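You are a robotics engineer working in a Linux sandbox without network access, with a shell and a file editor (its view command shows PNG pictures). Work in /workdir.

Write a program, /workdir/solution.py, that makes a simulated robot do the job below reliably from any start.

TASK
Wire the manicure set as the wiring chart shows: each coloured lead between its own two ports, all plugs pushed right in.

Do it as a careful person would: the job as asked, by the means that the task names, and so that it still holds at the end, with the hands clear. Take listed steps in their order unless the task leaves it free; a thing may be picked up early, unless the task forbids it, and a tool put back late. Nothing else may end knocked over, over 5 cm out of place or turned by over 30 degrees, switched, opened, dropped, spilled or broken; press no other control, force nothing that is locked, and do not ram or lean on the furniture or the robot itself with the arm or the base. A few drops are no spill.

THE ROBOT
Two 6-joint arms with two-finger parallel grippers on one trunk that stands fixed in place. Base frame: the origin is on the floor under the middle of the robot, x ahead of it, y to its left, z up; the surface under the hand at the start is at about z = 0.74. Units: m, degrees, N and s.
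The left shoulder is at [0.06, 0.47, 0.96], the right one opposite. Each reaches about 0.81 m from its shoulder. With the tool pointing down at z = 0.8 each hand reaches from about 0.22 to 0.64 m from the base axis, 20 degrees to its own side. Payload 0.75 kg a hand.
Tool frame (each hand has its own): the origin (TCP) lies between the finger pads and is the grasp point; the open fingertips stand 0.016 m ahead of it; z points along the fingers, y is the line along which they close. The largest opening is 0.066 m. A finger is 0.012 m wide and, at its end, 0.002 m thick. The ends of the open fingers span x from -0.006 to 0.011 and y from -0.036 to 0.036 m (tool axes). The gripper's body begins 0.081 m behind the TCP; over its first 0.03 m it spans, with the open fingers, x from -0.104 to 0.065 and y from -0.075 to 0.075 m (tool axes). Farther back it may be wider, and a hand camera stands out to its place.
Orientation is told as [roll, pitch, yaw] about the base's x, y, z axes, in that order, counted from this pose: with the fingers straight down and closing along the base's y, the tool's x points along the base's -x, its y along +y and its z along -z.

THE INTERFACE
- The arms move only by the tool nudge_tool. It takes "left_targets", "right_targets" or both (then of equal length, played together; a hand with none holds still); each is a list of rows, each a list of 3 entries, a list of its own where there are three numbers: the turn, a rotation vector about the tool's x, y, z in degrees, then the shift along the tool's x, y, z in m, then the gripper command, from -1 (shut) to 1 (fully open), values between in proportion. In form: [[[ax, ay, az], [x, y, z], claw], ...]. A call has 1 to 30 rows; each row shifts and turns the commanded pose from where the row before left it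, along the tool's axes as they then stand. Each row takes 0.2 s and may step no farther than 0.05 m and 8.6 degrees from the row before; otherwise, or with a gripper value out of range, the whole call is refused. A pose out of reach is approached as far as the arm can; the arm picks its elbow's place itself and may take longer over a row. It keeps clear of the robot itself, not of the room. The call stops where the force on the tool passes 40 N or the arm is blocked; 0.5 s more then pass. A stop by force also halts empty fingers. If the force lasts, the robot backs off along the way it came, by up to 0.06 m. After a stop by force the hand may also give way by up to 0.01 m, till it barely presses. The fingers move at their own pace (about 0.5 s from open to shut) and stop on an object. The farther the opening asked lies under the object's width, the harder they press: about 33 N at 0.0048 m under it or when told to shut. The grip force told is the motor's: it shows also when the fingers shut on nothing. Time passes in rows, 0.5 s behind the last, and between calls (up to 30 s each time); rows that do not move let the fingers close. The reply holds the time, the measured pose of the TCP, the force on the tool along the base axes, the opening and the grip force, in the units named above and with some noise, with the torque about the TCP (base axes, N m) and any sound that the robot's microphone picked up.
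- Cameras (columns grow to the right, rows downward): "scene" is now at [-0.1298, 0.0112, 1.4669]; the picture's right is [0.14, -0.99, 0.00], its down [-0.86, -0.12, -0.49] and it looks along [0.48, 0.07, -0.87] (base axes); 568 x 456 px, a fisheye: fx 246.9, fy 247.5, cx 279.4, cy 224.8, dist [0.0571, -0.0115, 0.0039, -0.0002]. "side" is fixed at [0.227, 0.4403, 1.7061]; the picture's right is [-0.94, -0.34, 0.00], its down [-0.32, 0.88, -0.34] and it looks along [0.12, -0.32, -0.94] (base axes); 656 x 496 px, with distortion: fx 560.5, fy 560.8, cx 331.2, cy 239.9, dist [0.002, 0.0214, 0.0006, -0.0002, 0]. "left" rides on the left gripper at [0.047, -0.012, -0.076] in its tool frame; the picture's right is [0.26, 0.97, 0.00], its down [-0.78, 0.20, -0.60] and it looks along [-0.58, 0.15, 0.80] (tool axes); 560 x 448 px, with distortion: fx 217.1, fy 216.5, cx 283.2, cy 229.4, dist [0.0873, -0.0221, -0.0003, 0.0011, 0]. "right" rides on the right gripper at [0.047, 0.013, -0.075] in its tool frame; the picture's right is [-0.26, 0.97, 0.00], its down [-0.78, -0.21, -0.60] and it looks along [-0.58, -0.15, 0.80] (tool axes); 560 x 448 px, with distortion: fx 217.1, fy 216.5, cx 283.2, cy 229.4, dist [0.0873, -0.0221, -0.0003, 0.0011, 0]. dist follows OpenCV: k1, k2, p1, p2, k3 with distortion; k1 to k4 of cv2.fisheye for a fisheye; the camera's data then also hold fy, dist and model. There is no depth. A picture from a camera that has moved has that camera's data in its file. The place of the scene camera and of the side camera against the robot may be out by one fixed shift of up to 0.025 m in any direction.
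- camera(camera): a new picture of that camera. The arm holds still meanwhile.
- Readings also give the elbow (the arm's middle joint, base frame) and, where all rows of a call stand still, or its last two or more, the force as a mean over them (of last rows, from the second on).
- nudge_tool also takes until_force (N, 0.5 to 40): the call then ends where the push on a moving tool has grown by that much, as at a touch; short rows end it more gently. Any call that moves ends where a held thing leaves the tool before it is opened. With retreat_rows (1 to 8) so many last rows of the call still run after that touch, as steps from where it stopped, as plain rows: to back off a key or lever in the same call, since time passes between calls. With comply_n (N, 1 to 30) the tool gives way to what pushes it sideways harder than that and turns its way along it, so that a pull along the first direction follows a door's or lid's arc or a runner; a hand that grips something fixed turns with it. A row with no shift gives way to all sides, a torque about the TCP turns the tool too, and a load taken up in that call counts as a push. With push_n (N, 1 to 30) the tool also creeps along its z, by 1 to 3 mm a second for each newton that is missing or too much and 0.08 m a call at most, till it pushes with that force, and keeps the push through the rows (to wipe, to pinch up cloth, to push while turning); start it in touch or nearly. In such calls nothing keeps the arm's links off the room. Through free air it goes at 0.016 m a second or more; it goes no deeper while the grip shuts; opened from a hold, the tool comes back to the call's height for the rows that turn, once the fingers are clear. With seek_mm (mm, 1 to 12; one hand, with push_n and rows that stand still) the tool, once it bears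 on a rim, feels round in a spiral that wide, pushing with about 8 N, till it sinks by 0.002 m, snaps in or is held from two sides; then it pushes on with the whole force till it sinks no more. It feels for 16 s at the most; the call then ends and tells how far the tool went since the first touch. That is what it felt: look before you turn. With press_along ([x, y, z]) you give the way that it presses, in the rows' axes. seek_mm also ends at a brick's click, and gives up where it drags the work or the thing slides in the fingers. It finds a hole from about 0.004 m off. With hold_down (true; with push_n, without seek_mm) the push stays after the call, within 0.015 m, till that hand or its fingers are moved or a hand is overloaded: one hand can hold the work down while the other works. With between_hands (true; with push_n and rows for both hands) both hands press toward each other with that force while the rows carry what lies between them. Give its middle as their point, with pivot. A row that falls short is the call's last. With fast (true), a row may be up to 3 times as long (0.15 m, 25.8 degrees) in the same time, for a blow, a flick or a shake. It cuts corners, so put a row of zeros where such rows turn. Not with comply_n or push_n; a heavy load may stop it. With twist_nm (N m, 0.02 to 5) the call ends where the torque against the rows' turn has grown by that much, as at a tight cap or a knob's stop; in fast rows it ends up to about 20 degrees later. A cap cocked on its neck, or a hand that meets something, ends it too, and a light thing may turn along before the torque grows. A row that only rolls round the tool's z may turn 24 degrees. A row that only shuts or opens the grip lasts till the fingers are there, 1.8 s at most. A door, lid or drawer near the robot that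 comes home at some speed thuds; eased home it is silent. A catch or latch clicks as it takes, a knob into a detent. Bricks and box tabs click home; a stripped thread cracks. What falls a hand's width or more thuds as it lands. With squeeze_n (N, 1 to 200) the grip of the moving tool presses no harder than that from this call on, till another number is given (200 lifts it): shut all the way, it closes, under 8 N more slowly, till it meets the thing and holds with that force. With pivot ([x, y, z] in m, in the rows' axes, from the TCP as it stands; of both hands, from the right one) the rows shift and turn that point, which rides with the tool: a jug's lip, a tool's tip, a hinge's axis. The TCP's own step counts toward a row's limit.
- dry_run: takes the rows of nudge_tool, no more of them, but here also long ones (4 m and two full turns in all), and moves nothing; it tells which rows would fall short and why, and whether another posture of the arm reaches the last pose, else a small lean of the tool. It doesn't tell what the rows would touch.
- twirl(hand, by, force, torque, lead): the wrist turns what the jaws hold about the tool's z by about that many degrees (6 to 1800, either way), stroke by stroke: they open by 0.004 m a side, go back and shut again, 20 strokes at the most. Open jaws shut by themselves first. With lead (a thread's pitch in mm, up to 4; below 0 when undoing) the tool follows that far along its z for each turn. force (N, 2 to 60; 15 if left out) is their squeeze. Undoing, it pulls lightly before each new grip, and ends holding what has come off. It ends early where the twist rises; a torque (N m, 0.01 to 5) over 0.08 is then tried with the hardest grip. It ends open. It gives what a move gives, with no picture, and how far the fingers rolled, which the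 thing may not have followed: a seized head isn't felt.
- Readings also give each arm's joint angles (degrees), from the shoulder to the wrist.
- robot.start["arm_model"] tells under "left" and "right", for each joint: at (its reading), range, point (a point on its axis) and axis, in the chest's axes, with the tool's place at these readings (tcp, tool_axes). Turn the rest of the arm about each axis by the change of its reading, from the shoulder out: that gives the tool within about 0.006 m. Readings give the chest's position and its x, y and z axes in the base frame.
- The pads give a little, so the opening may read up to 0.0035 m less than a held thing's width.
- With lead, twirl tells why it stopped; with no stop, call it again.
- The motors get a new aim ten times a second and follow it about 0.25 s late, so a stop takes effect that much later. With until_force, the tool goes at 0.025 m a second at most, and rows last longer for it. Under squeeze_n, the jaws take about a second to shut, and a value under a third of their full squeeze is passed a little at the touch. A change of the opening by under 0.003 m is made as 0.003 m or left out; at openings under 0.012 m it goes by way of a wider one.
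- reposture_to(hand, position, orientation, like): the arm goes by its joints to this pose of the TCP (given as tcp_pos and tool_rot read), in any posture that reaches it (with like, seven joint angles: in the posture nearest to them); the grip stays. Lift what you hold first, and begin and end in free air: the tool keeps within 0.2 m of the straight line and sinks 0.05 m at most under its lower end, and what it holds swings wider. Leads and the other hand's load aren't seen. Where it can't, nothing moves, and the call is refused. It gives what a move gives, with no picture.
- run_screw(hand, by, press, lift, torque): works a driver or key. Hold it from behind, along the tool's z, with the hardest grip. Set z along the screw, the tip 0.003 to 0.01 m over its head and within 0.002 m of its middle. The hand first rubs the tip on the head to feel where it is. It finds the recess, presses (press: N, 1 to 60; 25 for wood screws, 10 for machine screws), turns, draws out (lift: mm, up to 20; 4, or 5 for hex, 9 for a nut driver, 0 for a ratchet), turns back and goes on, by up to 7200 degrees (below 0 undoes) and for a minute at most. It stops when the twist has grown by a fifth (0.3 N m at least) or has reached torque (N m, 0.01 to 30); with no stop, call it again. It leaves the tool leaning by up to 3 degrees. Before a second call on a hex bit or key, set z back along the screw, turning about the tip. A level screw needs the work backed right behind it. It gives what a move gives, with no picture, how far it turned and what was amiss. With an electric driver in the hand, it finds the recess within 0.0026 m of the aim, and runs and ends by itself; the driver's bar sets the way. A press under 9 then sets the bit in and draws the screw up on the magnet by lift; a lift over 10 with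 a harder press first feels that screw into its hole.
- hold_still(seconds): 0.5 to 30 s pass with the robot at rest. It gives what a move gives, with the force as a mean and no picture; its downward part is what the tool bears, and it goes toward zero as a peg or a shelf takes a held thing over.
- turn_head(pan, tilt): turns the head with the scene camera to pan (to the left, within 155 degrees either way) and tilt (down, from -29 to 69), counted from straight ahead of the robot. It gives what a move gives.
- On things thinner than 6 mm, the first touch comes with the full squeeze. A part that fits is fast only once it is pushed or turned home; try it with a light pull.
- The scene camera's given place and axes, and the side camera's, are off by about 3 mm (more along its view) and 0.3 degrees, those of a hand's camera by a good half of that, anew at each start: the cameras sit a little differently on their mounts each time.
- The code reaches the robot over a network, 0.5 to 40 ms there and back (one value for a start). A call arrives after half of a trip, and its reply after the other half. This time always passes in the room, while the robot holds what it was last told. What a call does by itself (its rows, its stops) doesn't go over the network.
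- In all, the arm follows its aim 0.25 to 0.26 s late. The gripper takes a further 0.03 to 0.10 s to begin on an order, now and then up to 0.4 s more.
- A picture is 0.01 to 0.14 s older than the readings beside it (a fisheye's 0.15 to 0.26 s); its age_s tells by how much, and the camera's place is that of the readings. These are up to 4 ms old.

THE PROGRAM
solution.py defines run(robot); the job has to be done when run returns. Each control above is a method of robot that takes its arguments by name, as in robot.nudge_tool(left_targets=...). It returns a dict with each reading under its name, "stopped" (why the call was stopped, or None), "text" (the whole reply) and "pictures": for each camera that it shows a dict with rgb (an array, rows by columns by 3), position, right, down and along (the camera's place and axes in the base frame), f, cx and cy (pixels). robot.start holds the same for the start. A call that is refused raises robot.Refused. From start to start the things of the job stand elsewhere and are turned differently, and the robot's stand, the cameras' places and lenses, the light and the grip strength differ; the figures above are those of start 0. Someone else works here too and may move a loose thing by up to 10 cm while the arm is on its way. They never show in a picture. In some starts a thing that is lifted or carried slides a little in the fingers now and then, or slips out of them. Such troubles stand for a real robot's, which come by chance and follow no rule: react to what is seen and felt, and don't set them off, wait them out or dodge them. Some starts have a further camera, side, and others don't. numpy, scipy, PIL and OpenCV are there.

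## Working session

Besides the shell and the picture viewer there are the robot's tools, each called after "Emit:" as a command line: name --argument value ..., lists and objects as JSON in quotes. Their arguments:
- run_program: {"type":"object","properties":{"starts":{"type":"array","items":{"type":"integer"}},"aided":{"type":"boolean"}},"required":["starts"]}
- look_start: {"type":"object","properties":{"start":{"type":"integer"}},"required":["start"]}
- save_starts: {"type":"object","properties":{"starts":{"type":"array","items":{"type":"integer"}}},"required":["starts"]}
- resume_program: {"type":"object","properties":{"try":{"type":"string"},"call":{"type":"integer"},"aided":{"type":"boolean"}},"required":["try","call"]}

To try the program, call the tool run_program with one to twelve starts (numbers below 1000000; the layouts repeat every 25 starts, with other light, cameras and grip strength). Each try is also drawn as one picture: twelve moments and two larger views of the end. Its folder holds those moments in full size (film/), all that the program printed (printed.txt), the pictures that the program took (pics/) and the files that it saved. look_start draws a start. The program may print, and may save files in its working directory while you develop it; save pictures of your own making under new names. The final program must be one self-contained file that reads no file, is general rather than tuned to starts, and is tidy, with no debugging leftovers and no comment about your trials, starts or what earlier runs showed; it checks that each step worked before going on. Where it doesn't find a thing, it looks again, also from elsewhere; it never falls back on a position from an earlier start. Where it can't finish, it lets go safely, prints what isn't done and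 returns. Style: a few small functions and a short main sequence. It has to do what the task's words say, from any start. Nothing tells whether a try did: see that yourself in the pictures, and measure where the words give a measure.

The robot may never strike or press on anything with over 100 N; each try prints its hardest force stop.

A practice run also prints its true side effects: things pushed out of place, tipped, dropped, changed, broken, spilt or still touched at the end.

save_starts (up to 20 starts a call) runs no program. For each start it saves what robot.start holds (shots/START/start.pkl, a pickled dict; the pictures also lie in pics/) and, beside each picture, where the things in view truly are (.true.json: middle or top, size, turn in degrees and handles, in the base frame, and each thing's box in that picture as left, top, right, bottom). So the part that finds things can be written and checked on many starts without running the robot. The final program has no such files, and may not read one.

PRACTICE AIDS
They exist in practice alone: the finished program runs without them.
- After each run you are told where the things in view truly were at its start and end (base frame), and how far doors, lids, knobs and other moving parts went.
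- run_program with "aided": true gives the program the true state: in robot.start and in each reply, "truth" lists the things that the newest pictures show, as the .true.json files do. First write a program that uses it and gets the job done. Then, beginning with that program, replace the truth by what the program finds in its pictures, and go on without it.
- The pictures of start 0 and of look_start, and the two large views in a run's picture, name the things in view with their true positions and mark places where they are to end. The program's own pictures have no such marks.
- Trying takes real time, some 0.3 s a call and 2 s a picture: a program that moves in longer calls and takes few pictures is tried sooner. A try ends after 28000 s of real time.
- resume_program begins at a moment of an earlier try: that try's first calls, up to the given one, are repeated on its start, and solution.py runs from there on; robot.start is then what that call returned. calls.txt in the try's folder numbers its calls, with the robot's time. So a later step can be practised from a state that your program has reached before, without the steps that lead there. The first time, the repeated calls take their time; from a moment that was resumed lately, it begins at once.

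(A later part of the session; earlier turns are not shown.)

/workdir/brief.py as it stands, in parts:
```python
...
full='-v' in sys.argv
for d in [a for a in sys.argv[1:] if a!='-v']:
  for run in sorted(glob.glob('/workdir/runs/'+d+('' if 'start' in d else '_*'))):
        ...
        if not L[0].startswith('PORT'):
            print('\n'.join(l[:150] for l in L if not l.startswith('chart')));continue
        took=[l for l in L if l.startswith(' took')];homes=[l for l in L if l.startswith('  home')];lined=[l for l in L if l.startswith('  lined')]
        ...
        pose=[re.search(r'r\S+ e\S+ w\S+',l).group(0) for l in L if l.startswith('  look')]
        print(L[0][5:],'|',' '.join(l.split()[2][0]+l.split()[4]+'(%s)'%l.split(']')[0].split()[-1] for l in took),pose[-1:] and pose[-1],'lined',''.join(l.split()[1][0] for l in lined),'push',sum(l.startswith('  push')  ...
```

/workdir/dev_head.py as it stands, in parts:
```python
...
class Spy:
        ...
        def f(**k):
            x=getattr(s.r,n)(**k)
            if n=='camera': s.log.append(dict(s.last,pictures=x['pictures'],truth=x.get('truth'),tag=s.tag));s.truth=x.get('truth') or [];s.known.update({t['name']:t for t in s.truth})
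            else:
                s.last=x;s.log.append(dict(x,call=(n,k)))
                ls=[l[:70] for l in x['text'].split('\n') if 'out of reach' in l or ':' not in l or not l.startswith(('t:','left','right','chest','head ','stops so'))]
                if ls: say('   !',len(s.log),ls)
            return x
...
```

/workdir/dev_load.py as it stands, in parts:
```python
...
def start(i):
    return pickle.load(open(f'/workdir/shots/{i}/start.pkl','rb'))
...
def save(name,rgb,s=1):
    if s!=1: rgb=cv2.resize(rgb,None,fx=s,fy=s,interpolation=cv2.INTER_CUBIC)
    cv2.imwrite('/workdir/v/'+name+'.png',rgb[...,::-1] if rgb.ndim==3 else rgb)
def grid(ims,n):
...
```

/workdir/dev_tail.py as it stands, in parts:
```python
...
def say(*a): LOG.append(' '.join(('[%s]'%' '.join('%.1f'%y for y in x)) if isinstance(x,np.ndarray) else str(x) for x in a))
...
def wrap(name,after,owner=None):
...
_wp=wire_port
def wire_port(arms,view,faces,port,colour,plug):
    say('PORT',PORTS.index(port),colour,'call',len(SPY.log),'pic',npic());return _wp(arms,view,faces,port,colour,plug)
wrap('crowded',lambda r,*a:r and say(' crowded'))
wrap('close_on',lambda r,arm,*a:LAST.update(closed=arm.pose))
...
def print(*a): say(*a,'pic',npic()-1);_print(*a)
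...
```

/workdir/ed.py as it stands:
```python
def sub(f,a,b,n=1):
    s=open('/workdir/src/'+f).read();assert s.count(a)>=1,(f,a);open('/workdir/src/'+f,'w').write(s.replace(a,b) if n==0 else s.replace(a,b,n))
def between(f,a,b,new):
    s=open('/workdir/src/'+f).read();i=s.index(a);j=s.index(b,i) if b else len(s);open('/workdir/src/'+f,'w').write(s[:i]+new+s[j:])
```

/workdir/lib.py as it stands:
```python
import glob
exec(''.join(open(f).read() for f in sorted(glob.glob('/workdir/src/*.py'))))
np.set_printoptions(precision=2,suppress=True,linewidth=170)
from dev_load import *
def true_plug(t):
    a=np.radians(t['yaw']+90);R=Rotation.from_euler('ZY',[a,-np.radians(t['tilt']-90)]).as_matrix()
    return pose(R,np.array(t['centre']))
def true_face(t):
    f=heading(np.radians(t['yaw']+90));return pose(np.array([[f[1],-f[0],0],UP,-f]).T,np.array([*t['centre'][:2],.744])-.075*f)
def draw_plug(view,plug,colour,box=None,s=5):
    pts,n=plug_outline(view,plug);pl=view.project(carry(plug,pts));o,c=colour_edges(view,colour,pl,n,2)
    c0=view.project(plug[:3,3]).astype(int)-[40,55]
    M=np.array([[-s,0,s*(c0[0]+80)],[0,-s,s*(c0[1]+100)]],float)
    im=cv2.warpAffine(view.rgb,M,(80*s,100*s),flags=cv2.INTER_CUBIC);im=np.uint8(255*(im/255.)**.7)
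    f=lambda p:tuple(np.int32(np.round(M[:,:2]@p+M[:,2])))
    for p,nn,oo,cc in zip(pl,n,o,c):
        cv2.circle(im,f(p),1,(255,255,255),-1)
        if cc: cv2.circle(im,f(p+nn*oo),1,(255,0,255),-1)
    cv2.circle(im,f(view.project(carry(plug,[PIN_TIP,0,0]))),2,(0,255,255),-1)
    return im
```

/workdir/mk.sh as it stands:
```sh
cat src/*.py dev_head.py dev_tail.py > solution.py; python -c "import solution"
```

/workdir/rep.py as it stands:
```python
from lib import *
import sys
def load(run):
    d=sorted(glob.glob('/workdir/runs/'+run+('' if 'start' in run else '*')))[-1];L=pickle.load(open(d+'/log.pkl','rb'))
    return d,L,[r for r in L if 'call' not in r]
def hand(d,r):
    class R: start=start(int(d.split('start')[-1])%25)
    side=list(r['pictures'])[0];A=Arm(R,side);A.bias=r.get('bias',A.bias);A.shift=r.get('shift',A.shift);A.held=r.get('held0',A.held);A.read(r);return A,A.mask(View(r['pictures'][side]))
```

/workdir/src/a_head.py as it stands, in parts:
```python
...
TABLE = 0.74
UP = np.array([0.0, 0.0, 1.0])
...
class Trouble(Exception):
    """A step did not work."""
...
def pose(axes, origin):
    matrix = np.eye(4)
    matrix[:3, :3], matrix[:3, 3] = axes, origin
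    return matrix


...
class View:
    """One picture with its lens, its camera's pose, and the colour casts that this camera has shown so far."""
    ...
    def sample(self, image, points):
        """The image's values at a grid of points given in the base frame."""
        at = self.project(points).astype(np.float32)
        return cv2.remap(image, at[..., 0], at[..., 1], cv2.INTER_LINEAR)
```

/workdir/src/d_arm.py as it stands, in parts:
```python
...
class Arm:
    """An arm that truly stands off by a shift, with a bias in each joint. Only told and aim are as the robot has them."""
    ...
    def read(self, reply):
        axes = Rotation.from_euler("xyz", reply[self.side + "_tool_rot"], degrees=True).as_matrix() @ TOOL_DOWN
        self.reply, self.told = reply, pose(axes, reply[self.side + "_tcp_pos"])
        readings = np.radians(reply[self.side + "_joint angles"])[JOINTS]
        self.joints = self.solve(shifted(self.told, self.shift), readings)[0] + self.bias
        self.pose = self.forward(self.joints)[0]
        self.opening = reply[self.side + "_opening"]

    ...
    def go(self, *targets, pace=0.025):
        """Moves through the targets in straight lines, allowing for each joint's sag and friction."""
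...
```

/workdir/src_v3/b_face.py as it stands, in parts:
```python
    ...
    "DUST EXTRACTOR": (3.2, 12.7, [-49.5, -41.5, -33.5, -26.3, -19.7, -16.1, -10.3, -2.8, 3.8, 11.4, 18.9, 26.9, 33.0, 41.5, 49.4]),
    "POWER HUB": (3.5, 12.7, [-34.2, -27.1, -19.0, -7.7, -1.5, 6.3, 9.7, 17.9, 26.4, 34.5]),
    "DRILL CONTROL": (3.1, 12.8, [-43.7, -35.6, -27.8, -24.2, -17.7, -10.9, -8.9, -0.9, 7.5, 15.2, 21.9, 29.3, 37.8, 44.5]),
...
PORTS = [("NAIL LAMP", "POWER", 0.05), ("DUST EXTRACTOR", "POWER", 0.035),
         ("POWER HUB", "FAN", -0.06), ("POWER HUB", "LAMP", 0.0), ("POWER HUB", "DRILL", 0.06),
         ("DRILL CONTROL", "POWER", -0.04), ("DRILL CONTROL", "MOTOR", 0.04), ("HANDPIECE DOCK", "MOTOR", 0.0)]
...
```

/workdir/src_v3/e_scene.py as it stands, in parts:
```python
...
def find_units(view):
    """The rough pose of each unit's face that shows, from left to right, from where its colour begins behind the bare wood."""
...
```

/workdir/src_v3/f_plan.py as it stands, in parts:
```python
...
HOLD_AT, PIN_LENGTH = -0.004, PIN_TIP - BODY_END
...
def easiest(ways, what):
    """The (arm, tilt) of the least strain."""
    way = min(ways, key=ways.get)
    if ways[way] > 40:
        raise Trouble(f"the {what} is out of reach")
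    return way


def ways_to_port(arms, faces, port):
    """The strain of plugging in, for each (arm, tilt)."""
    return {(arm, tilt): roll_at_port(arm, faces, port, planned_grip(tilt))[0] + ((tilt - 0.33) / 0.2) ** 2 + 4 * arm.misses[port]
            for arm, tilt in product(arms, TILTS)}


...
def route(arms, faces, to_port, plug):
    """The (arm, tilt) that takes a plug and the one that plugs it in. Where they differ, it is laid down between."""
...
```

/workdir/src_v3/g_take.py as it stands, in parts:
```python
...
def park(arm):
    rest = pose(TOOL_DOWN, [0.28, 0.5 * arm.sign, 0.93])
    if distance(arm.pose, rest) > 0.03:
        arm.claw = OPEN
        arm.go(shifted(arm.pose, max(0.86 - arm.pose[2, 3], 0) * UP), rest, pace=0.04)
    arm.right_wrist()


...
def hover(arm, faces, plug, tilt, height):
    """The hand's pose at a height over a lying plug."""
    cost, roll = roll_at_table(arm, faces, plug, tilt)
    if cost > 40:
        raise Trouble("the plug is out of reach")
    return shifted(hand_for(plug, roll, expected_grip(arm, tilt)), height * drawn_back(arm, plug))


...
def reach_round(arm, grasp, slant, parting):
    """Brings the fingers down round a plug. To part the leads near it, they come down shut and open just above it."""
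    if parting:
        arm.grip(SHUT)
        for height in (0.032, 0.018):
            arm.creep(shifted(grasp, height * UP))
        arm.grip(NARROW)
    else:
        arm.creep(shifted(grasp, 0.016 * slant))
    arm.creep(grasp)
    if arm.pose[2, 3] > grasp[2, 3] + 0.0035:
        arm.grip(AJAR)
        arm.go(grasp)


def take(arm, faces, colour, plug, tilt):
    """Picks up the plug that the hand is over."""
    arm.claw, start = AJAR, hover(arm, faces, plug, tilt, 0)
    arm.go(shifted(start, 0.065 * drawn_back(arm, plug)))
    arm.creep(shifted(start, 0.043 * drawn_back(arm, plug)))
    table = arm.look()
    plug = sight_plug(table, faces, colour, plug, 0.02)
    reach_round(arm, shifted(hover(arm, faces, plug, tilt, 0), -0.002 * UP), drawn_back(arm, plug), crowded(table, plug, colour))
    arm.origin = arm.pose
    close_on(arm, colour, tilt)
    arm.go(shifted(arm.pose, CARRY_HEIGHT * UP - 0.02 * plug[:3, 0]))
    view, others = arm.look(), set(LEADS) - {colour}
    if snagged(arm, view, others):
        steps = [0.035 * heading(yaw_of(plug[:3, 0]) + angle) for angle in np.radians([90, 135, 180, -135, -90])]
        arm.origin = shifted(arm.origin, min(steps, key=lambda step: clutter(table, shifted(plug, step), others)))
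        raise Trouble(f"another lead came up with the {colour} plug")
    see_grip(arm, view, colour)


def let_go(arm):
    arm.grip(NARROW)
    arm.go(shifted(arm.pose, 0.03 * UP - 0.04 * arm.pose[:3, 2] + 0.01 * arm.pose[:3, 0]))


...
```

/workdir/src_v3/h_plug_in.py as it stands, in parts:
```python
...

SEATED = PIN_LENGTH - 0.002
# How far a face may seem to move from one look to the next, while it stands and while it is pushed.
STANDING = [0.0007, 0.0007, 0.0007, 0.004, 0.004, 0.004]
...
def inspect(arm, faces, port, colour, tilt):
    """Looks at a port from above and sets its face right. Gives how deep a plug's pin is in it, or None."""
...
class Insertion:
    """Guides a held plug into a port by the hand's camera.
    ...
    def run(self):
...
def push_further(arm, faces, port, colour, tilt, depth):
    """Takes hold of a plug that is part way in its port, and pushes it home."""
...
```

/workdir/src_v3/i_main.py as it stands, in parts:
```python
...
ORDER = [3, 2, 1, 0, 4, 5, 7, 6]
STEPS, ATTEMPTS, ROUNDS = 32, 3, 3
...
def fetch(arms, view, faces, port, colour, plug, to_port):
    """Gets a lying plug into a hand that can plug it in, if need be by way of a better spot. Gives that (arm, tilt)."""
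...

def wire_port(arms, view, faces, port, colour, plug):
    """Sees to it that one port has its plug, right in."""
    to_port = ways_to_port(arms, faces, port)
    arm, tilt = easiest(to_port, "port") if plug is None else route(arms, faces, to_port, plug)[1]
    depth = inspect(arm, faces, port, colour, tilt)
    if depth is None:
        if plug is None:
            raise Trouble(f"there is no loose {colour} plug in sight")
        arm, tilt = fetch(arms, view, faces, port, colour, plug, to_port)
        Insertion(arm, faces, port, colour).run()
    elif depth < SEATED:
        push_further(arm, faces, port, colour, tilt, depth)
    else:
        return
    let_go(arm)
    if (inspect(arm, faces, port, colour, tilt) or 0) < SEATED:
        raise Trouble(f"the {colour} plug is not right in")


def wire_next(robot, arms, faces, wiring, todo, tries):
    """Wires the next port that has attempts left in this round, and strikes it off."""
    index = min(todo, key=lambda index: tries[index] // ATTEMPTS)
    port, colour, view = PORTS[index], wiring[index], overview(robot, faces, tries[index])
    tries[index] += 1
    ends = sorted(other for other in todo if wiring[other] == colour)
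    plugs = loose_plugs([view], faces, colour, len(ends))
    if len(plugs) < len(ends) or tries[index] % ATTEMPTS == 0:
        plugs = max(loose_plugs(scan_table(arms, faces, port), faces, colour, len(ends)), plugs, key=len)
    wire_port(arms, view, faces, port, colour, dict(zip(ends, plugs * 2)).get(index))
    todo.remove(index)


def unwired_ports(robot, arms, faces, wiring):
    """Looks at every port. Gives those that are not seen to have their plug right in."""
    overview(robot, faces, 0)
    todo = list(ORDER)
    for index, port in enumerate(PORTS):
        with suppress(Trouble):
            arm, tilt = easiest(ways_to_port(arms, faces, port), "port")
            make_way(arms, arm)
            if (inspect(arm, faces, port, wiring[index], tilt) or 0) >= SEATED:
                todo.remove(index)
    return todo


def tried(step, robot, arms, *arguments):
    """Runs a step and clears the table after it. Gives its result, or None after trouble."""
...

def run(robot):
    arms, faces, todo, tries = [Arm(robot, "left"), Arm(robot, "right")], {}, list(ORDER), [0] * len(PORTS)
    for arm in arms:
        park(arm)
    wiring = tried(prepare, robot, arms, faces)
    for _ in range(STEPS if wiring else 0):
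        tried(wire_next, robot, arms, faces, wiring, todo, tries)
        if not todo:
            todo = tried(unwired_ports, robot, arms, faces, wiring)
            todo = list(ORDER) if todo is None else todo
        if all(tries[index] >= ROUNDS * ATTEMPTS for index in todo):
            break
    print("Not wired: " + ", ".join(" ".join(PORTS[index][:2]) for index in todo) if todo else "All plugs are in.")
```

```bash
cd /workdir && python3 - <<'E'
from ed import *
sub('h_plug_in.py','SEATED = PIN_LENGTH - 0.002\n','''# How deep a pin must be seen to be: before any firm push has shown its full depth, and at the least.
DEEP, SEATED = PIN_LENGTH - 0.0012, PIN_LENGTH - 0.0022
''')
between('i_main.py','def wire_port','def wire_next','''def wire_port(arms, view, faces, port, colour, plug, wanted):
    """Sees to it that one port has its plug, at the wanted depth or as deep as it will go. Gives the depth."""
    to_port = ways_to_port(arms, faces, port)
    arm, tilt = easiest(to_port, "port") if plug is None else route(arms, faces, to_port, plug)[1]
    depth = inspect(arm, faces, port, colour, tilt)
    if depth is None:
        if plug is None:
            raise Trouble(f"there is no loose {colour} plug in sight")
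        arm, tilt = fetch(arms, view, faces, port, colour, plug, to_port)
        Insertion(arm, faces, port, colour).run()
        let_go(arm)
        depth = inspect(arm, faces, port, colour, tilt)
    if depth is not None and depth < wanted:
        push_further(arm, faces, port, colour, tilt, depth)
        let_go(arm)
        depth = inspect(arm, faces, port, colour, tilt)
    if depth is None or depth < SEATED:
        raise Trouble(f"the {colour} plug is not right in")
    return depth


''')
sub('i_main.py','def wire_next(robot, arms, faces, wiring, todo, tries):','def wire_next(robot, arms, faces, wiring, wanted, todo, tries):')
sub('i_main.py','''    wire_port(arms, view, faces, port, colour, dict(zip(ends, plugs * 2)).get(index))
''','''    depth = wire_port(arms, view, faces, port, colour, dict(zip(ends, plugs * 2)).get(index), wanted[index])
    wanted[index] = min(depth - 0.0008, PIN_LENGTH - 0.0007)
''')
sub('i_main.py','''def unwired_ports(robot, arms, faces, wiring):
    """Looks at every port. Gives those that are not seen to have their plug right in."""''','''def unwired_ports(robot, arms, faces, wiring, wanted):
    """Looks at every port, since one lead may have tugged at another. Gives those whose plug is not seen right in."""''')
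sub('i_main.py','or 0) >= SEATED:','or 0) >= wanted[index]:')
between('i_main.py','def run(robot)',None,'''def run(robot):
    arms, faces = [Arm(robot, "left"), Arm(robot, "right")], {}
    todo, tries, wanted = list(ORDER), [0] * len(PORTS), [DEEP] * len(PORTS)
    for arm in arms:
        park(arm)
    wiring = tried(prepare, robot, arms, faces)
    for _ in range(STEPS if wiring else 0):
        tried(wire_next, robot, arms, faces, wiring, wanted, todo, tries)
        if not todo:
            todo = tried(unwired_ports, robot, arms, faces, wiring, wanted)
            todo = list(ORDER) if todo is None else todo
        if all(tries[index] >= ROUNDS * ATTEMPTS for index in todo):
            break
    print("Not wired: " + ", ".join(" ".join(PORTS[index][:2]) for index in todo) if todo else "All plugs are in.")
''')
sub('g_take.py','hover(arm, faces, plug, tilt, 0), -0.002 * UP)','hover(arm, faces, plug, tilt, 0), -0.003 * UP)')
sub('g_take.py','arm.pose[2, 3] > grasp[2, 3] + 0.0035','arm.pose[2, 3] > grasp[2, 3] + 0.005')
s=open('dev_tail.py').read()
s=s.replace("def wire_port(arms,view,faces,port,colour,plug):","def wire_port(arms,view,faces,port,colour,plug,w):").replace("return _wp(arms,view,faces,port,colour,plug)","return _wp(arms,view,faces,port,colour,plug,w)")
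s=s.replace("wrap('crowded'","wrap('push_further',lambda r,*a:say(' further'))\nwrap('scan_table',lambda r,*a:say(' scanned'))\nwrap('crowded'")
open('dev_tail.py','w').write(s)
s=open('brief.py').read()
s=s.replace("'snap' if","'further' if 'further' in B else '','snap' if").replace("'crowded' if","'scan' if 'scanned' in B else '','crowded' if")
s=s.replace("        print(L[0][5:]","        if '-a' not in sys.argv and not tr and len(lined)==1 and len(took)==1 and 'pop' not in B and 'further' not in B and len(ins)==2 and sum(l.startswith('  push') for l in L)<5:continue\n        print(L[0][5:]").replace("if a!='-v'","if a[0]!='-'").replace("if not l.startswith('chart')","if not l.startswith(('chart','cal left True','cal right True'))")
open('brief.py','w').write(s)
E
sh mk.sh
```

```text
(no output)
```

Emit:
run_program --starts '[4,5,6,7,9,10]' --aided true

```text
start 4: the program ran to its end; ended at 754 s after 682 calls; force stops 12, the hardest at 40 N; side effects: none; picture: runs/022_start4/film.png
truly, at the start (base frame, m): yellow lead middle [0.26, 0.302, 0.742]; yellow plug middle [0.352, 0.496, 0.747], turned -78.0 degrees; yellow plug middle [0.424, 0.164, 0.747], turned -78.0 degrees; blue lead middle [0.231, 0.232, 0.746]; blue plug middle [0.284, 0.341, 0.747], turned -58.0 degrees; blue plug middle [0.336, 0.213, 0.747], turned -58.0 degrees; green lead middle [0.29, 0.035, 0.743]; green plug middle [0.398, 0.071, 0.747], turned -100.0 degrees; green plug middle [0.378, -0.037, 0.747], turned -100.0 degrees; red lead middle [0.276, -0.097, 0.743]; red plug middle [0.389, -0.107, 0.747], turned -124.0 degrees; red plug middle [0.327, -0.198, 0.747], turned -124.0 degrees; drill control middle [0.54, -0.092, 0.79], turned -91.0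 degrees; power hub middle [0.555, 0.115, 0.783], turned -90.0 degrees; handpiece dock middle [0.545, -0.242, 0.848], turned -92.0 degrees; dust extractor middle [0.555, 0.325, 0.784], turned -90.0 degrees
truly, at the end (base frame, m): yellow lead middle [0.339, 0.29, 0.753]; yellow plug middle [0.465, 0.471, 0.781], turned -90.0 degrees; yellow plug middle [0.464, 0.11, 0.78], turned -90.0 degrees; blue lead middle [0.375, 0.229, 0.763]; blue plug middle [0.467, 0.289, 0.78], turned -89.0 degrees; blue plug middle [0.463, 0.17, 0.78], turned -89.0 degrees; green lead middle [0.369, -0.153, 0.763]; green plug middle [0.467, -0.139, 0.78], turned -91.0 degrees; green plug middle [0.462, -0.22, 0.781], turned -100.0 degrees; red lead middle [0.371, 0.007, 0.763]; red plug middle [0.467, -0.059, 0.78], turned 90.0 degrees; red plug middle [0.465, 0.049, 0.78], turned 93.0 degrees; nail lamp middle [0.554, 0.523, 0.816], turned -89.0 degrees; dust extractor middle [0.556, 0.325, 0.784], turned -90.0 degrees; handpiece dock middle [0.551, -0.234, 0.848], turned -99.0 degrees
Trouble: the red plug sits badly in the fingers
All plugs are in.
cpu 159 tries 12

start 5: the program ran to its end; ended at 673 s after 632 calls; force stops 18, the hardest at 48 N; side effects: none; picture: runs/022_start5/film.png
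truly, at the start (base frame, m): yellow lead middle [0.319, 0.223, 0.742]; yellow plug middle [0.417, 0.412, 0.747], turned -80.0 degrees; yellow plug middle [0.475, 0.078, 0.747], turned -81.0 degrees; blue lead middle [0.334, 0.205, 0.743]; blue plug middle [0.421, 0.28, 0.747], turned -87.0 degrees; blue plug middle [0.428, 0.14, 0.747], turned -87.0 degrees; green lead middle [0.338, 0.011, 0.744]; green plug middle [0.45, 0.024, 0.747], turned -110.0 degrees; green plug middle [0.412, -0.072, 0.747], turned -110.0 degrees; red lead middle [0.308, -0.249, 0.743]; red plug middle [0.418, -0.222, 0.747], turned -106.0 degrees; red plug middle [0.388, -0.328, 0.747], turned -106.0 degrees; drill control middle [0.565, -0.182, 0.79], turned -88.0 degrees; dust extractor middle [0.575, 0.218, 0.784], turned -84.0 degrees; power hub middle [0.599, 0.013, 0.783], turned -91.0 degrees; nail lamp middle [0.569, 0.432, 0.816], turned -95.0 degrees
truly, at the end (base frame, m): yellow lead middle [0.39, 0.194, 0.753]; yellow plug middle [0.514, 0.376, 0.78], turned -87.0 degrees; yellow plug middle [0.514, 0.008, 0.78], turned -90.0 degrees; blue lead middle [0.421, 0.112, 0.762]; blue plug middle [0.51, 0.172, 0.78], turned -83.0 degrees; blue plug middle [0.512, 0.068, 0.78], turned -88.0 degrees; green lead middle [0.418, -0.259, 0.766]; green plug middle [0.513, -0.226, 0.78], turned -94.0 degrees; red lead middle [0.42, -0.116, 0.763]; red plug middle [0.515, -0.053, 0.78], turned -87.0 degrees; red plug middle [0.515, -0.147, 0.781], turned -93.0 degrees; nail lamp middle [0.601, 0.431, 0.816], turned -87.0 degrees; handpiece dock middle [0.604, -0.329, 0.848], turned -93.0 degrees; dust extractor middle [0.592, 0.221, 0.784], turned -80.0 degrees
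Trouble: the green plug is not in the fingers
All plugs are in.
cpu 129 tries 11

start 6: the program ran to its end; ended at 639 s after 605 calls; force stops 11, the hardest at 40 N; side effects: none; picture: runs/022_start6/film.png
truly, at the start (base frame, m): yellow lead middle [0.263, 0.21, 0.74]; yellow plug middle [0.354, 0.402, 0.747], turned -78.0 degrees; yellow plug middle [0.425, 0.07, 0.747], turned -78.0 degrees; blue lead middle [0.328, 0.197, 0.743]; blue plug middle [0.372, 0.303, 0.747], turned -60.0 degrees; blue plug middle [0.441, 0.181, 0.747], turned -60.0 degrees; green lead middle [0.327, -0.14, 0.743]; green plug middle [0.377, -0.039, 0.747], turned -56.0 degrees; green plug middle [0.439, -0.129, 0.747], turned -56.0 degrees; red lead middle [0.358, -0.327, 0.743]; red plug middle [0.443, -0.253, 0.747], turned -78.0 degrees; red plug middle [0.466, -0.361, 0.747], turned -78.0 degrees; dust extractor middle [0.584, 0.207, 0.784], turned -92.0 degrees; drill control middle [0.572, -0.188, 0.79], turned -90.0 degrees; power hub middle [0.574, 0.009, 0.783], turned -90.0 degrees; handpiece dock middle [0.602, -0.329, 0.848], turned -90.0 degrees
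truly, at the end (base frame, m): yellow lead middle [0.379, 0.197, 0.753]; yellow plug middle [0.517, 0.375, 0.779], turned -91.0 degrees; yellow plug middle [0.486, 0.005, 0.78], turned -89.0 degrees; blue lead middle [0.411, 0.125, 0.763]; blue plug middle [0.516, 0.174, 0.78], turned -91.0 degrees; blue plug middle [0.484, 0.065, 0.78], turned -89.0 degrees; green lead middle [0.419, -0.288, 0.76]; green plug middle [0.516, -0.237, 0.779], turned -90.0 degrees; green plug middle [0.515, -0.335, 0.78], turned -88.0 degrees; red lead middle [0.415, -0.143, 0.761]; red plug middle [0.487, -0.055, 0.78], turned -89.0 degrees; red plug middle [0.513, -0.158, 0.78], turned -86.0 degrees; nail lamp middle [0.606, 0.424, 0.816], turned -90.0 degrees; handpiece dock middle [0.605, -0.331, 0.848], turned -88.0 degrees
Trouble: the green plug did not get to its port
All plugs are in.
cpu 142 tries 11

start 7: the program ran to its end; ended at 1060 s after 885 calls; force stops 25, the hardest at 40 N; side effects: none; picture: runs/022_start7/film.png
truly, at the start (base frame, m): yellow lead middle [0.33, 0.311, 0.742]; yellow plug middle [0.431, 0.499, 0.747], turned -81.0 degrees; yellow plug middle [0.483, 0.163, 0.747], turned -81.0 degrees; blue lead middle [0.38, 0.339, 0.743]; blue plug middle [0.491, 0.367, 0.747], turned -113.0 degrees; blue plug middle [0.435, 0.239, 0.747], turned -113.0 degrees; green lead middle [0.405, 0.055, 0.743]; green plug middle [0.508, 0.102, 0.747], turned -94.0 degrees; green plug middle [0.5, -0.008, 0.747], turned -94.0 degrees; red lead middle [0.397, -0.132, 0.743]; red plug middle [0.503, -0.09, 0.747], turned -97.0 degrees; red plug middle [0.489, -0.199, 0.747], turned -97.0 degrees; dust extractor middle [0.639, 0.37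, 0.784], turned -93.0 degrees; nail lamp middle [0.614, 0.583, 0.816], turned -92.0 degrees; drill control middle [0.632, -0.036, 0.79], turned -85.0 degrees; power hub middle [0.634, 0.157, 0.783], turned -91.0 degrees
truly, at the end (base frame, m): yellow lead middle [0.44, 0.33, 0.753]; yellow plug middle [0.563, 0.522, 0.78], turned -84.0 degrees; yellow plug middle [0.558, 0.142, 0.78], turned -84.0 degrees; blue lead middle [0.471, 0.268, 0.764]; blue plug middle [0.566, 0.335, 0.781], turned -92.0 degrees; blue plug middle [0.552, 0.202, 0.78], turned -84.0 degrees; green lead middle [0.488, -0.098, 0.777]; green plug middle [0.567, -0.079, 0.78], turned -90.0 degrees; green plug middle [0.567, -0.196, 0.78], turned -91.0 degrees; red lead middle [0.489, -0.003, 0.774]; red plug middle [0.564, 0.082, 0.78], turned 96.0 degrees; red plug middle [0.566, -0.001, 0.779], turned -84.0 degrees; nail lamp middle [0.646, 0.582, 0.816], turned -83.0 degrees; dust extractor middle [0.655, 0.37, 0.784], turned -89.0 degrees
Trouble: the fingers did not close on the green plug
Trouble: the green plug did not get to its port
Trouble: the red plug could not be fetched
Trouble: the plug is out of reach
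Trouble: the red plug is not right in
All plugs are in.
cpu 190 tries 15

start 9: the program ran to its end; ended at 417 s after 414 calls; force stops 8, the hardest at 42 N; side effects: none; picture: runs/022_start9/film.png
truly, at the start (base frame, m): yellow lead middle [0.263, 0.284, 0.733]; yellow plug middle [0.385, 0.457, 0.747], turned -87.0 degrees; yellow plug middle [0.4, 0.122, 0.747], turned -88.0 degrees; blue lead middle [0.324, 0.305, 0.743]; blue plug middle [0.436, 0.325, 0.747], turned -118.0 degrees; blue plug middle [0.371, 0.201, 0.747], turned -118.0 degrees; green lead middle [0.363, -0.04, 0.743]; green plug middle [0.441, 0.042, 0.747], turned -72.0 degrees; green plug middle [0.474, -0.062, 0.747], turned -72.0 degrees; red lead middle [0.308, -0.273, 0.743]; red plug middle [0.367, -0.176, 0.747], turned -60.0 degrees; red plug middle [0.421, -0.272, 0.747], turned -60.0 degrees; drill control middle [0.605, -0.135, 0.79], turned -90.0 degrees; power hub middle [0.586, 0.073, 0.783], turned -89.0 degrees; dust extractor middle [0.605, 0.275, 0.784], turned -90.0 degrees; handpiece dock middle [0.598, -0.27, 0.848], turned -87.0 degrees
truly, at the end (base frame, m): yellow lead middle [0.383, 0.249, 0.754]; yellow plug middle [0.506, 0.071, 0.779], turned -90.0 degrees; blue lead middle [0.421, 0.185, 0.763]; blue plug middle [0.517, 0.239, 0.78], turned -90.0 degrees; blue plug middle [0.506, 0.131, 0.78], turned -88.0 degrees; green lead middle [0.419, -0.216, 0.76]; green plug middle [0.517, -0.175, 0.78], turned -90.0 degrees; green plug middle [0.515, -0.272, 0.781], turned -87.0 degrees; red lead middle [0.415, -0.046, 0.761]; red plug middle [0.507, 0.011, 0.78], turned -88.0 degrees; red plug middle [0.517, -0.095, 0.779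], turned -89.0 degrees; nail lamp middle [0.598, 0.489, 0.816], turned -85.0 degrees; dust extractor middle [0.606, 0.275, 0.784], turned -90.0 degrees; handpiece dock middle [0.605, -0.269, 0.848], turned -88.0 degrees
All plugs are in.
cpu 97 tries 8

start 10: the program ran to its end; ended at 506 s after 490 calls; force stops 11, the hardest at 40 N; side effects: none; picture: runs/022_start10/film.png
truly, at the start (base frame, m): yellow lead middle [0.305, 0.277, 0.742]; yellow plug middle [0.391, 0.474, 0.747], turned -75.0 degrees; yellow plug middle [0.479, 0.146, 0.747], turned -80.0 degrees; blue lead middle [0.316, 0.291, 0.743]; blue plug middle [0.389, 0.379, 0.747], turned -77.0 degrees; blue plug middle [0.42, 0.243, 0.747], turned -77.0 degrees; green lead middle [0.341, 0.151, 0.744]; green plug middle [0.441, 0.204, 0.747], turned -92.0 degrees; green plug middle [0.44, 0.093, 0.747], turned -91.0 degrees; red lead middle [0.289, -0.154, 0.743]; red plug middle [0.373, -0.077, 0.747], turned -76.0 degrees; red plug middle [0.399, -0.184, 0.747], turned -76.0 degrees; drill control middle [0.59, -0.076, 0.79], turned -83.0 degrees; power hub middle [0.598, 0.123, 0.783], turned -89.0 degrees
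truly, at the end (base frame, m): yellow lead middle [0.394, 0.275, 0.753]; yellow plug middle [0.512, 0.476, 0.78], turned -80.0 degrees; yellow plug middle [0.511, 0.12, 0.78], turned -87.0 degrees; blue lead middle [0.422, 0.235, 0.763]; blue plug middle [0.515, 0.292, 0.78], turned -88.0 degrees; blue plug middle [0.509, 0.18, 0.78], turned -89.0 degrees; green lead middle [0.419, -0.169, 0.759]; green plug middle [0.517, -0.113, 0.78], turned -90.0 degrees; green plug middle [0.513, -0.235, 0.78], turned -85.0 degrees; red lead middle [0.417, 0.011, 0.759]; red plug middle [0.512, 0.061, 0.78], turned -89.0 degrees; red plug middle [0.516, -0.033, 0.78], turned -88.0 degrees; nail lamp middle [0.591, 0.54, 0.816], turned -80.0 degrees; dust extractor middle [0.602, 0.331, 0.784], turned -87.0 degrees
All plugs are in.
cpu 99 tries 8
```

```bash
cd /workdir && python3 brief.py 022 | cut -c1-230; cat > top2.py <<'E'
from rep import *
ims=[]
for run in sys.argv[1:]:
    d,L,P=load(run);S=[(k,r) for k,r in enumerate(P) if 'scene' in r['pictures']]
    for k,r in S[5:]:
        v=View(r['pictures']['scene']);x,y=np.mgrid[0.64:0.22:-0.0018,0.3:-0.42:-0.0018]
        im=v.sample(v.rgb,np.dstack([x,y,0*x+TABLE+.005])).copy();cv2.putText(im,run[9:]+':%d'%k,(5,225),0,.6,(255,255,0),2);ims.append(im)
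save('g1',grid(ims,5))
E
python3 top2.py 022_start4 022_start7 022_start6
```

```text
== 022_start10

0 yellow call 159 pic 54 | l12(1.6) r10 e106 w36 lined TT push 5 stops 4    snap  None 9.8
4 red call 226 pic 75 | r12(0.1) l18(-0.1) r-20 e75 w33 lined T push 2 stops 0    snap  None 10.2
5 red call 286 pic 92 | r18(0.0) r10 e63 w42 lined TT push 6 stops 5    snap  None 10.1
7 green call 358 pic 114 | l12(2.4) r18(-0.5) r0 e95 w34 lined T push 2 stops 1    snap  None 9.9
6 green call 420 pic 132 | r24(-1.3) r0 e77 w40 lined T push 3 stops 0  crowded  snap  None 11.0 9.8 10.8 9.8 9.9 10.0 9.6 11.0 9.7
== 022_start4

1 blue call 123 pic 42 | l18(2.5) r10 e111 w35 lined TT push 5 stops 0    snap  None 10.6
7 green call 326 pic 106 | r18(0.3) r0 e103 w33 lined T push 2 stops 1  crowded  snap POP None 9.7
6 green call 376 pic 120 | r18(0.1) r10 e94 w32 lined T push 2 stops 1    snap  None 10.1 9.8 10.7 9.7 9.4 None None 10.2 9.7
5 red call 487 pic 157 | r18(1.8) r10 e70 w46 lined T push 4 stops 4 scan crowded    None Trouble: the red plug sits badly in the fingers pic 170
5 red call 556 pic 176 | r24(-0.8) r10 e78 w38 lined T push 2 stops 1 scan crowded  snap  None 10.0 10.5 10.8 9.7 9.2 9.2 10.3 10.3 7.9
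7 green call 637 pic 204 |  r0 e97 w41 lined  push 2 stops 0   further   7.8 9.5 10.6 10.7 9.6 9.2 9.1 10.4 10.8 9.4
== 022_start5

2 blue call 71 pic 25 | l24(-0.0) r-10 e74 w37 lined FT push 2 stops 2    snap  None 9.2
0 yellow call 174 pic 58 | l18(1.0) r10 e103 w37 lined TT push 6 stops 4    snap  None 9.7
5 red call 293 pic 94 | r18(-3.7) r10 e86 w33 lined TT push 7 stops 3 scan   snap  None 10.1
7 green call 383 pic 121 | r18(-2.4) [] lined  push 0 stops 1 scan     None Trouble: the green plug is not in the fingers pic 125
6 green call 472 pic 146 | r18(-2.8) r0 e92 w38 lined T push 2 stops 0 scan crowded  snap  None 9.8 10.0 10.1 9.6 9.4 6.6 8.4 10.0 9.5
4 red call 552 pic 173 |  r20 e71 w36 lined  push 2 stops 1 scan  further   6.7 9.7
5 red call 589 pic 183 |  r10 e84 w36 lined  push 2 stops 0   further   8.4 10.2 9.8 10.4 9.4 9.4 9.4 10.3 10.2 9.3
== 022_start6

0 yellow call 167 pic 56 | l18(0.5) r10 e108 w30 lined TT push 5 stops 2    snap  None 9.0
5 red call 281 pic 91 | r18(-2.3) r0 e78 w45 lined T push 6 stops 2    snap  None 9.9
7 green call 342 pic 109 | r18(-1.0) [] lined  push 0 stops 1  crowded   POP None Trouble: the green plug did not get to its port pic 112
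6 green call 412 pic 128 | r18(-1.4) r-10 e97 w34 lined T push 2 stops 1 scan crowded  snap  None 9.8 9.1 10.6 8.9 9.7 None 6.6 9.6 9.8
5 red call 552 pic 174 |  r-10 e75 w51 lined  push 4 stops 0   further   6.6 8.4 9.2 10.8 9.2 9.4 9.7 8.1 9.9 9.9
== 022_start7

0 yellow call 161 pic 54 | l12(1.8) r-0 e93 w37 lined TT push 7 stops 7    snap  None 9.9
4 red call 236 pic 77 | r12(2.5) l18(-0.9) r-20 e65 w37 lined TT push 7 stops 3  crowded  snap  None 9.5
5 red call 333 pic 103 | r18(0.8) r40 e51 w36 lined TT push 9 stops 7 scan  further snap  None 8.6 9.7
7 green call 441 pic 134 |  [] lined  push 0 stops 0  crowded    None Trouble: the fingers did not close on the green plug pic 136
7 green call 461 pic 138 | r30(-1.4) [] lined  push 0 stops 1 scan crowded   POP None Trouble: the green plug did not get to its port pic 141
6 green call 550 pic 162 | l0(0.5) r18(1.1) r30 e70 w37 lined T push 2 stops 0 scan   snap  None 10.4 9.8 10.7 9.6 10.0 None 7.8 10.9 9.6
4 red call 641 pic 192 | r18(0.1) r18(0.7) r18(1.1) [] lined  push 0 stops 0 scan crowded    None Trouble: the red plug could not be fetched pic 203
4 red call 709 pic 208 | r18(1.8) l24(-2.0) r-20 e69 w31 lined T push 2 stops 0 scan   snap  None 9.3
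5 red call 783 pic 229 |  [] lined  push 0 stops 0 scan      Trouble: the plug is out of reach pic 228
5 red call 797 pic 234 |  r40 e57 w32 lined  push 4 stops 2 scan  further   7.7 7.7 Trouble: the red plug is not right in pic 240
5 red call 842 pic 246 |  r40 e52 w33 lined  push 2 stops 2   further   7.8 9.2 10.1 10.8 9.6 10.0 9.2 8.8 10.6 9.6
== 022_start9

4 red call 212 pic 68 | r12(0.6) r30 e61 w37 lined FT push 2 stops 1    snap  None 9.8
6 green call 352 pic 114 | r18(-0.1) r0 e85 w42 lined T push 2 stops 1    snap  None 10.2 10.1 10.7 9.3 9.3 9.5 9.5 10.3 10.0
```

View /workdir/v/g1.png

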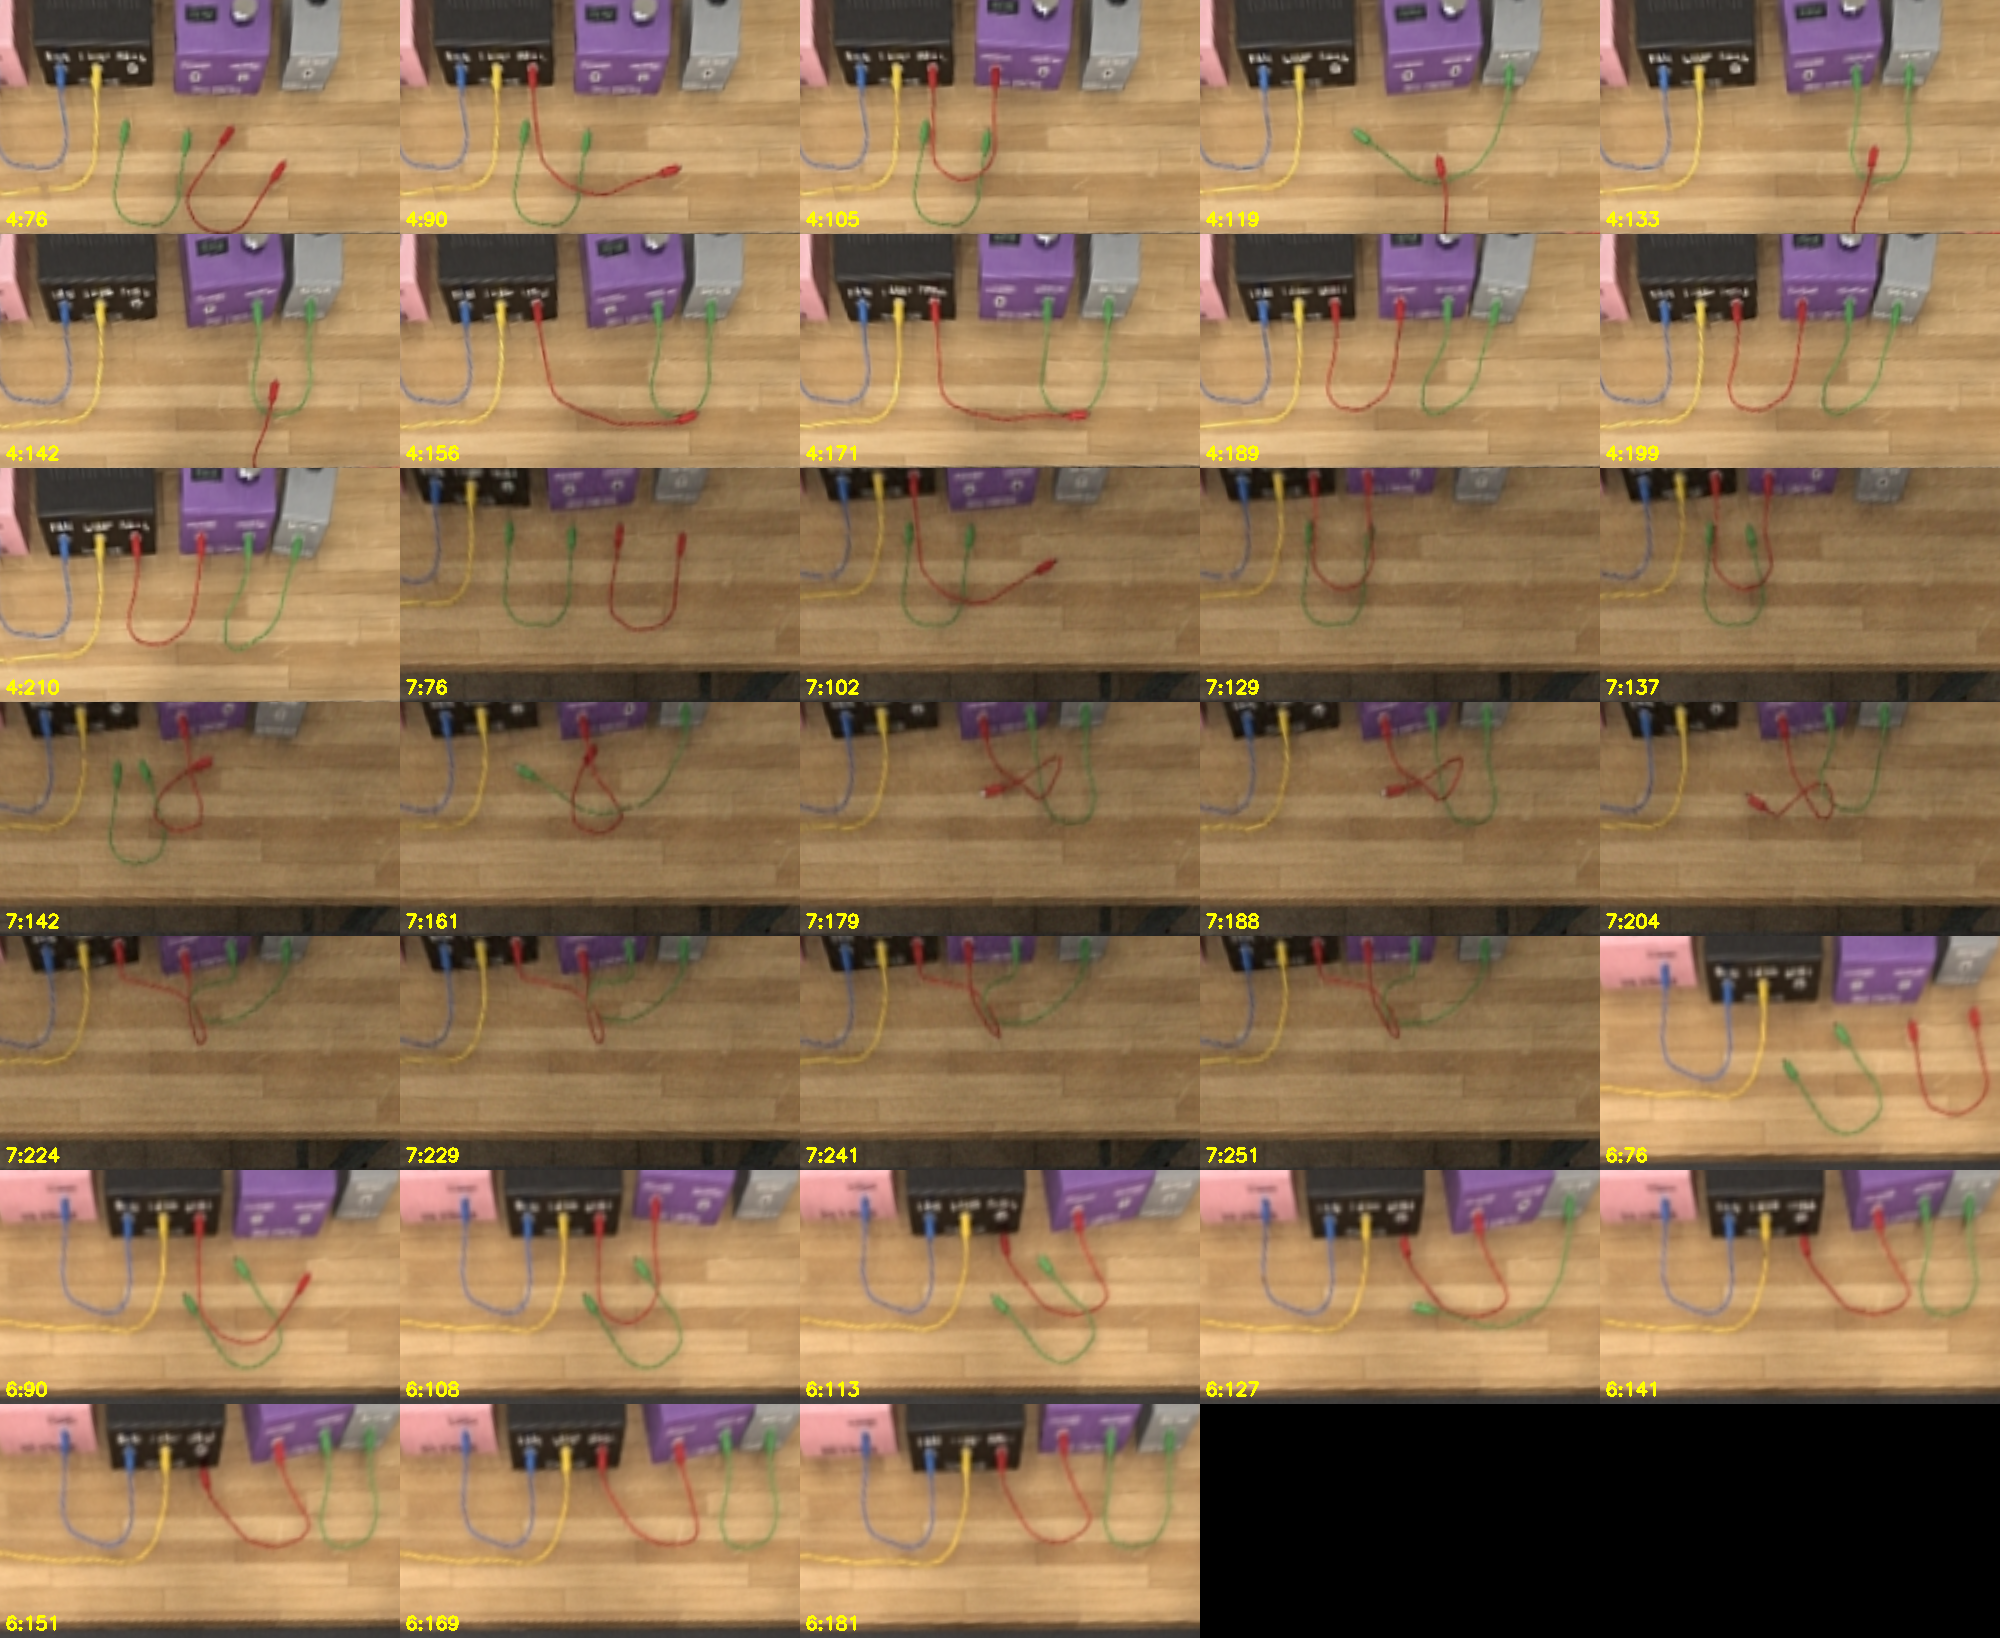

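```bash
cd /workdir && cat dev_load.py; cat > t12.py <<'E'
from lib import *
ims=[]
for s in range(25):
    S=start(s);v=View(S['pictures']['scene']);f=find_units(v);y0=f['POWER HUB'][1,3];x0=f['POWER HUB'][0,3]
    x,y=np.mgrid[x0+.04:x0-.34:-0.002,y0+.28:y0-.52:-0.002]
    im=v.sample(v.rgb,np.dstack([x,y,0*x+TABLE+.005])).copy();im=np.uint8(np.clip(im*(150/np.median(im[...,0])),0,255));cv2.putText(im,'%d y%.2f x%.2f'%(s,y0,x0),(5,180),0,.5,(255,255,0),1);ims.append(im)
save('g1',grid(ims,5))
E
python3 t12.py
```

```text
import pickle, json, numpy as np, cv2, glob, os
def start(i):
    return pickle.load(open(f'/workdir/shots/{i}/start.pkl','rb'))
def truth(i):
    out={}
    for f in sorted(glob.glob(f'/workdir/shots/{i}/pics/*.true.json')):
        for t in json.load(open(f))['things']:
            out[(t['name'],tuple(t['centre']))]=t
    return list(out.values())
def save(name,rgb,s=1):
    if s!=1: rgb=cv2.resize(rgb,None,fx=s,fy=s,interpolation=cv2.INTER_CUBIC)
    cv2.imwrite('/workdir/v/'+name+'.png',rgb[...,::-1] if rgb.ndim==3 else rgb)
def grid(ims,n):
    h=max(i.shape[0] for i in ims); w=max(i.shape[1] for i in ims)
    rows=(len(ims)+n-1)//n
    G=np.zeros((rows*h,n*w,3),np.uint8)
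    for k,i in enumerate(ims):
        if i.ndim==2: i=np.dstack([i]*3)
        G[k//n*h:k//n*h+i.shape[0],k%n*w:k%n*w+i.shape[1]]=i
    return G
```

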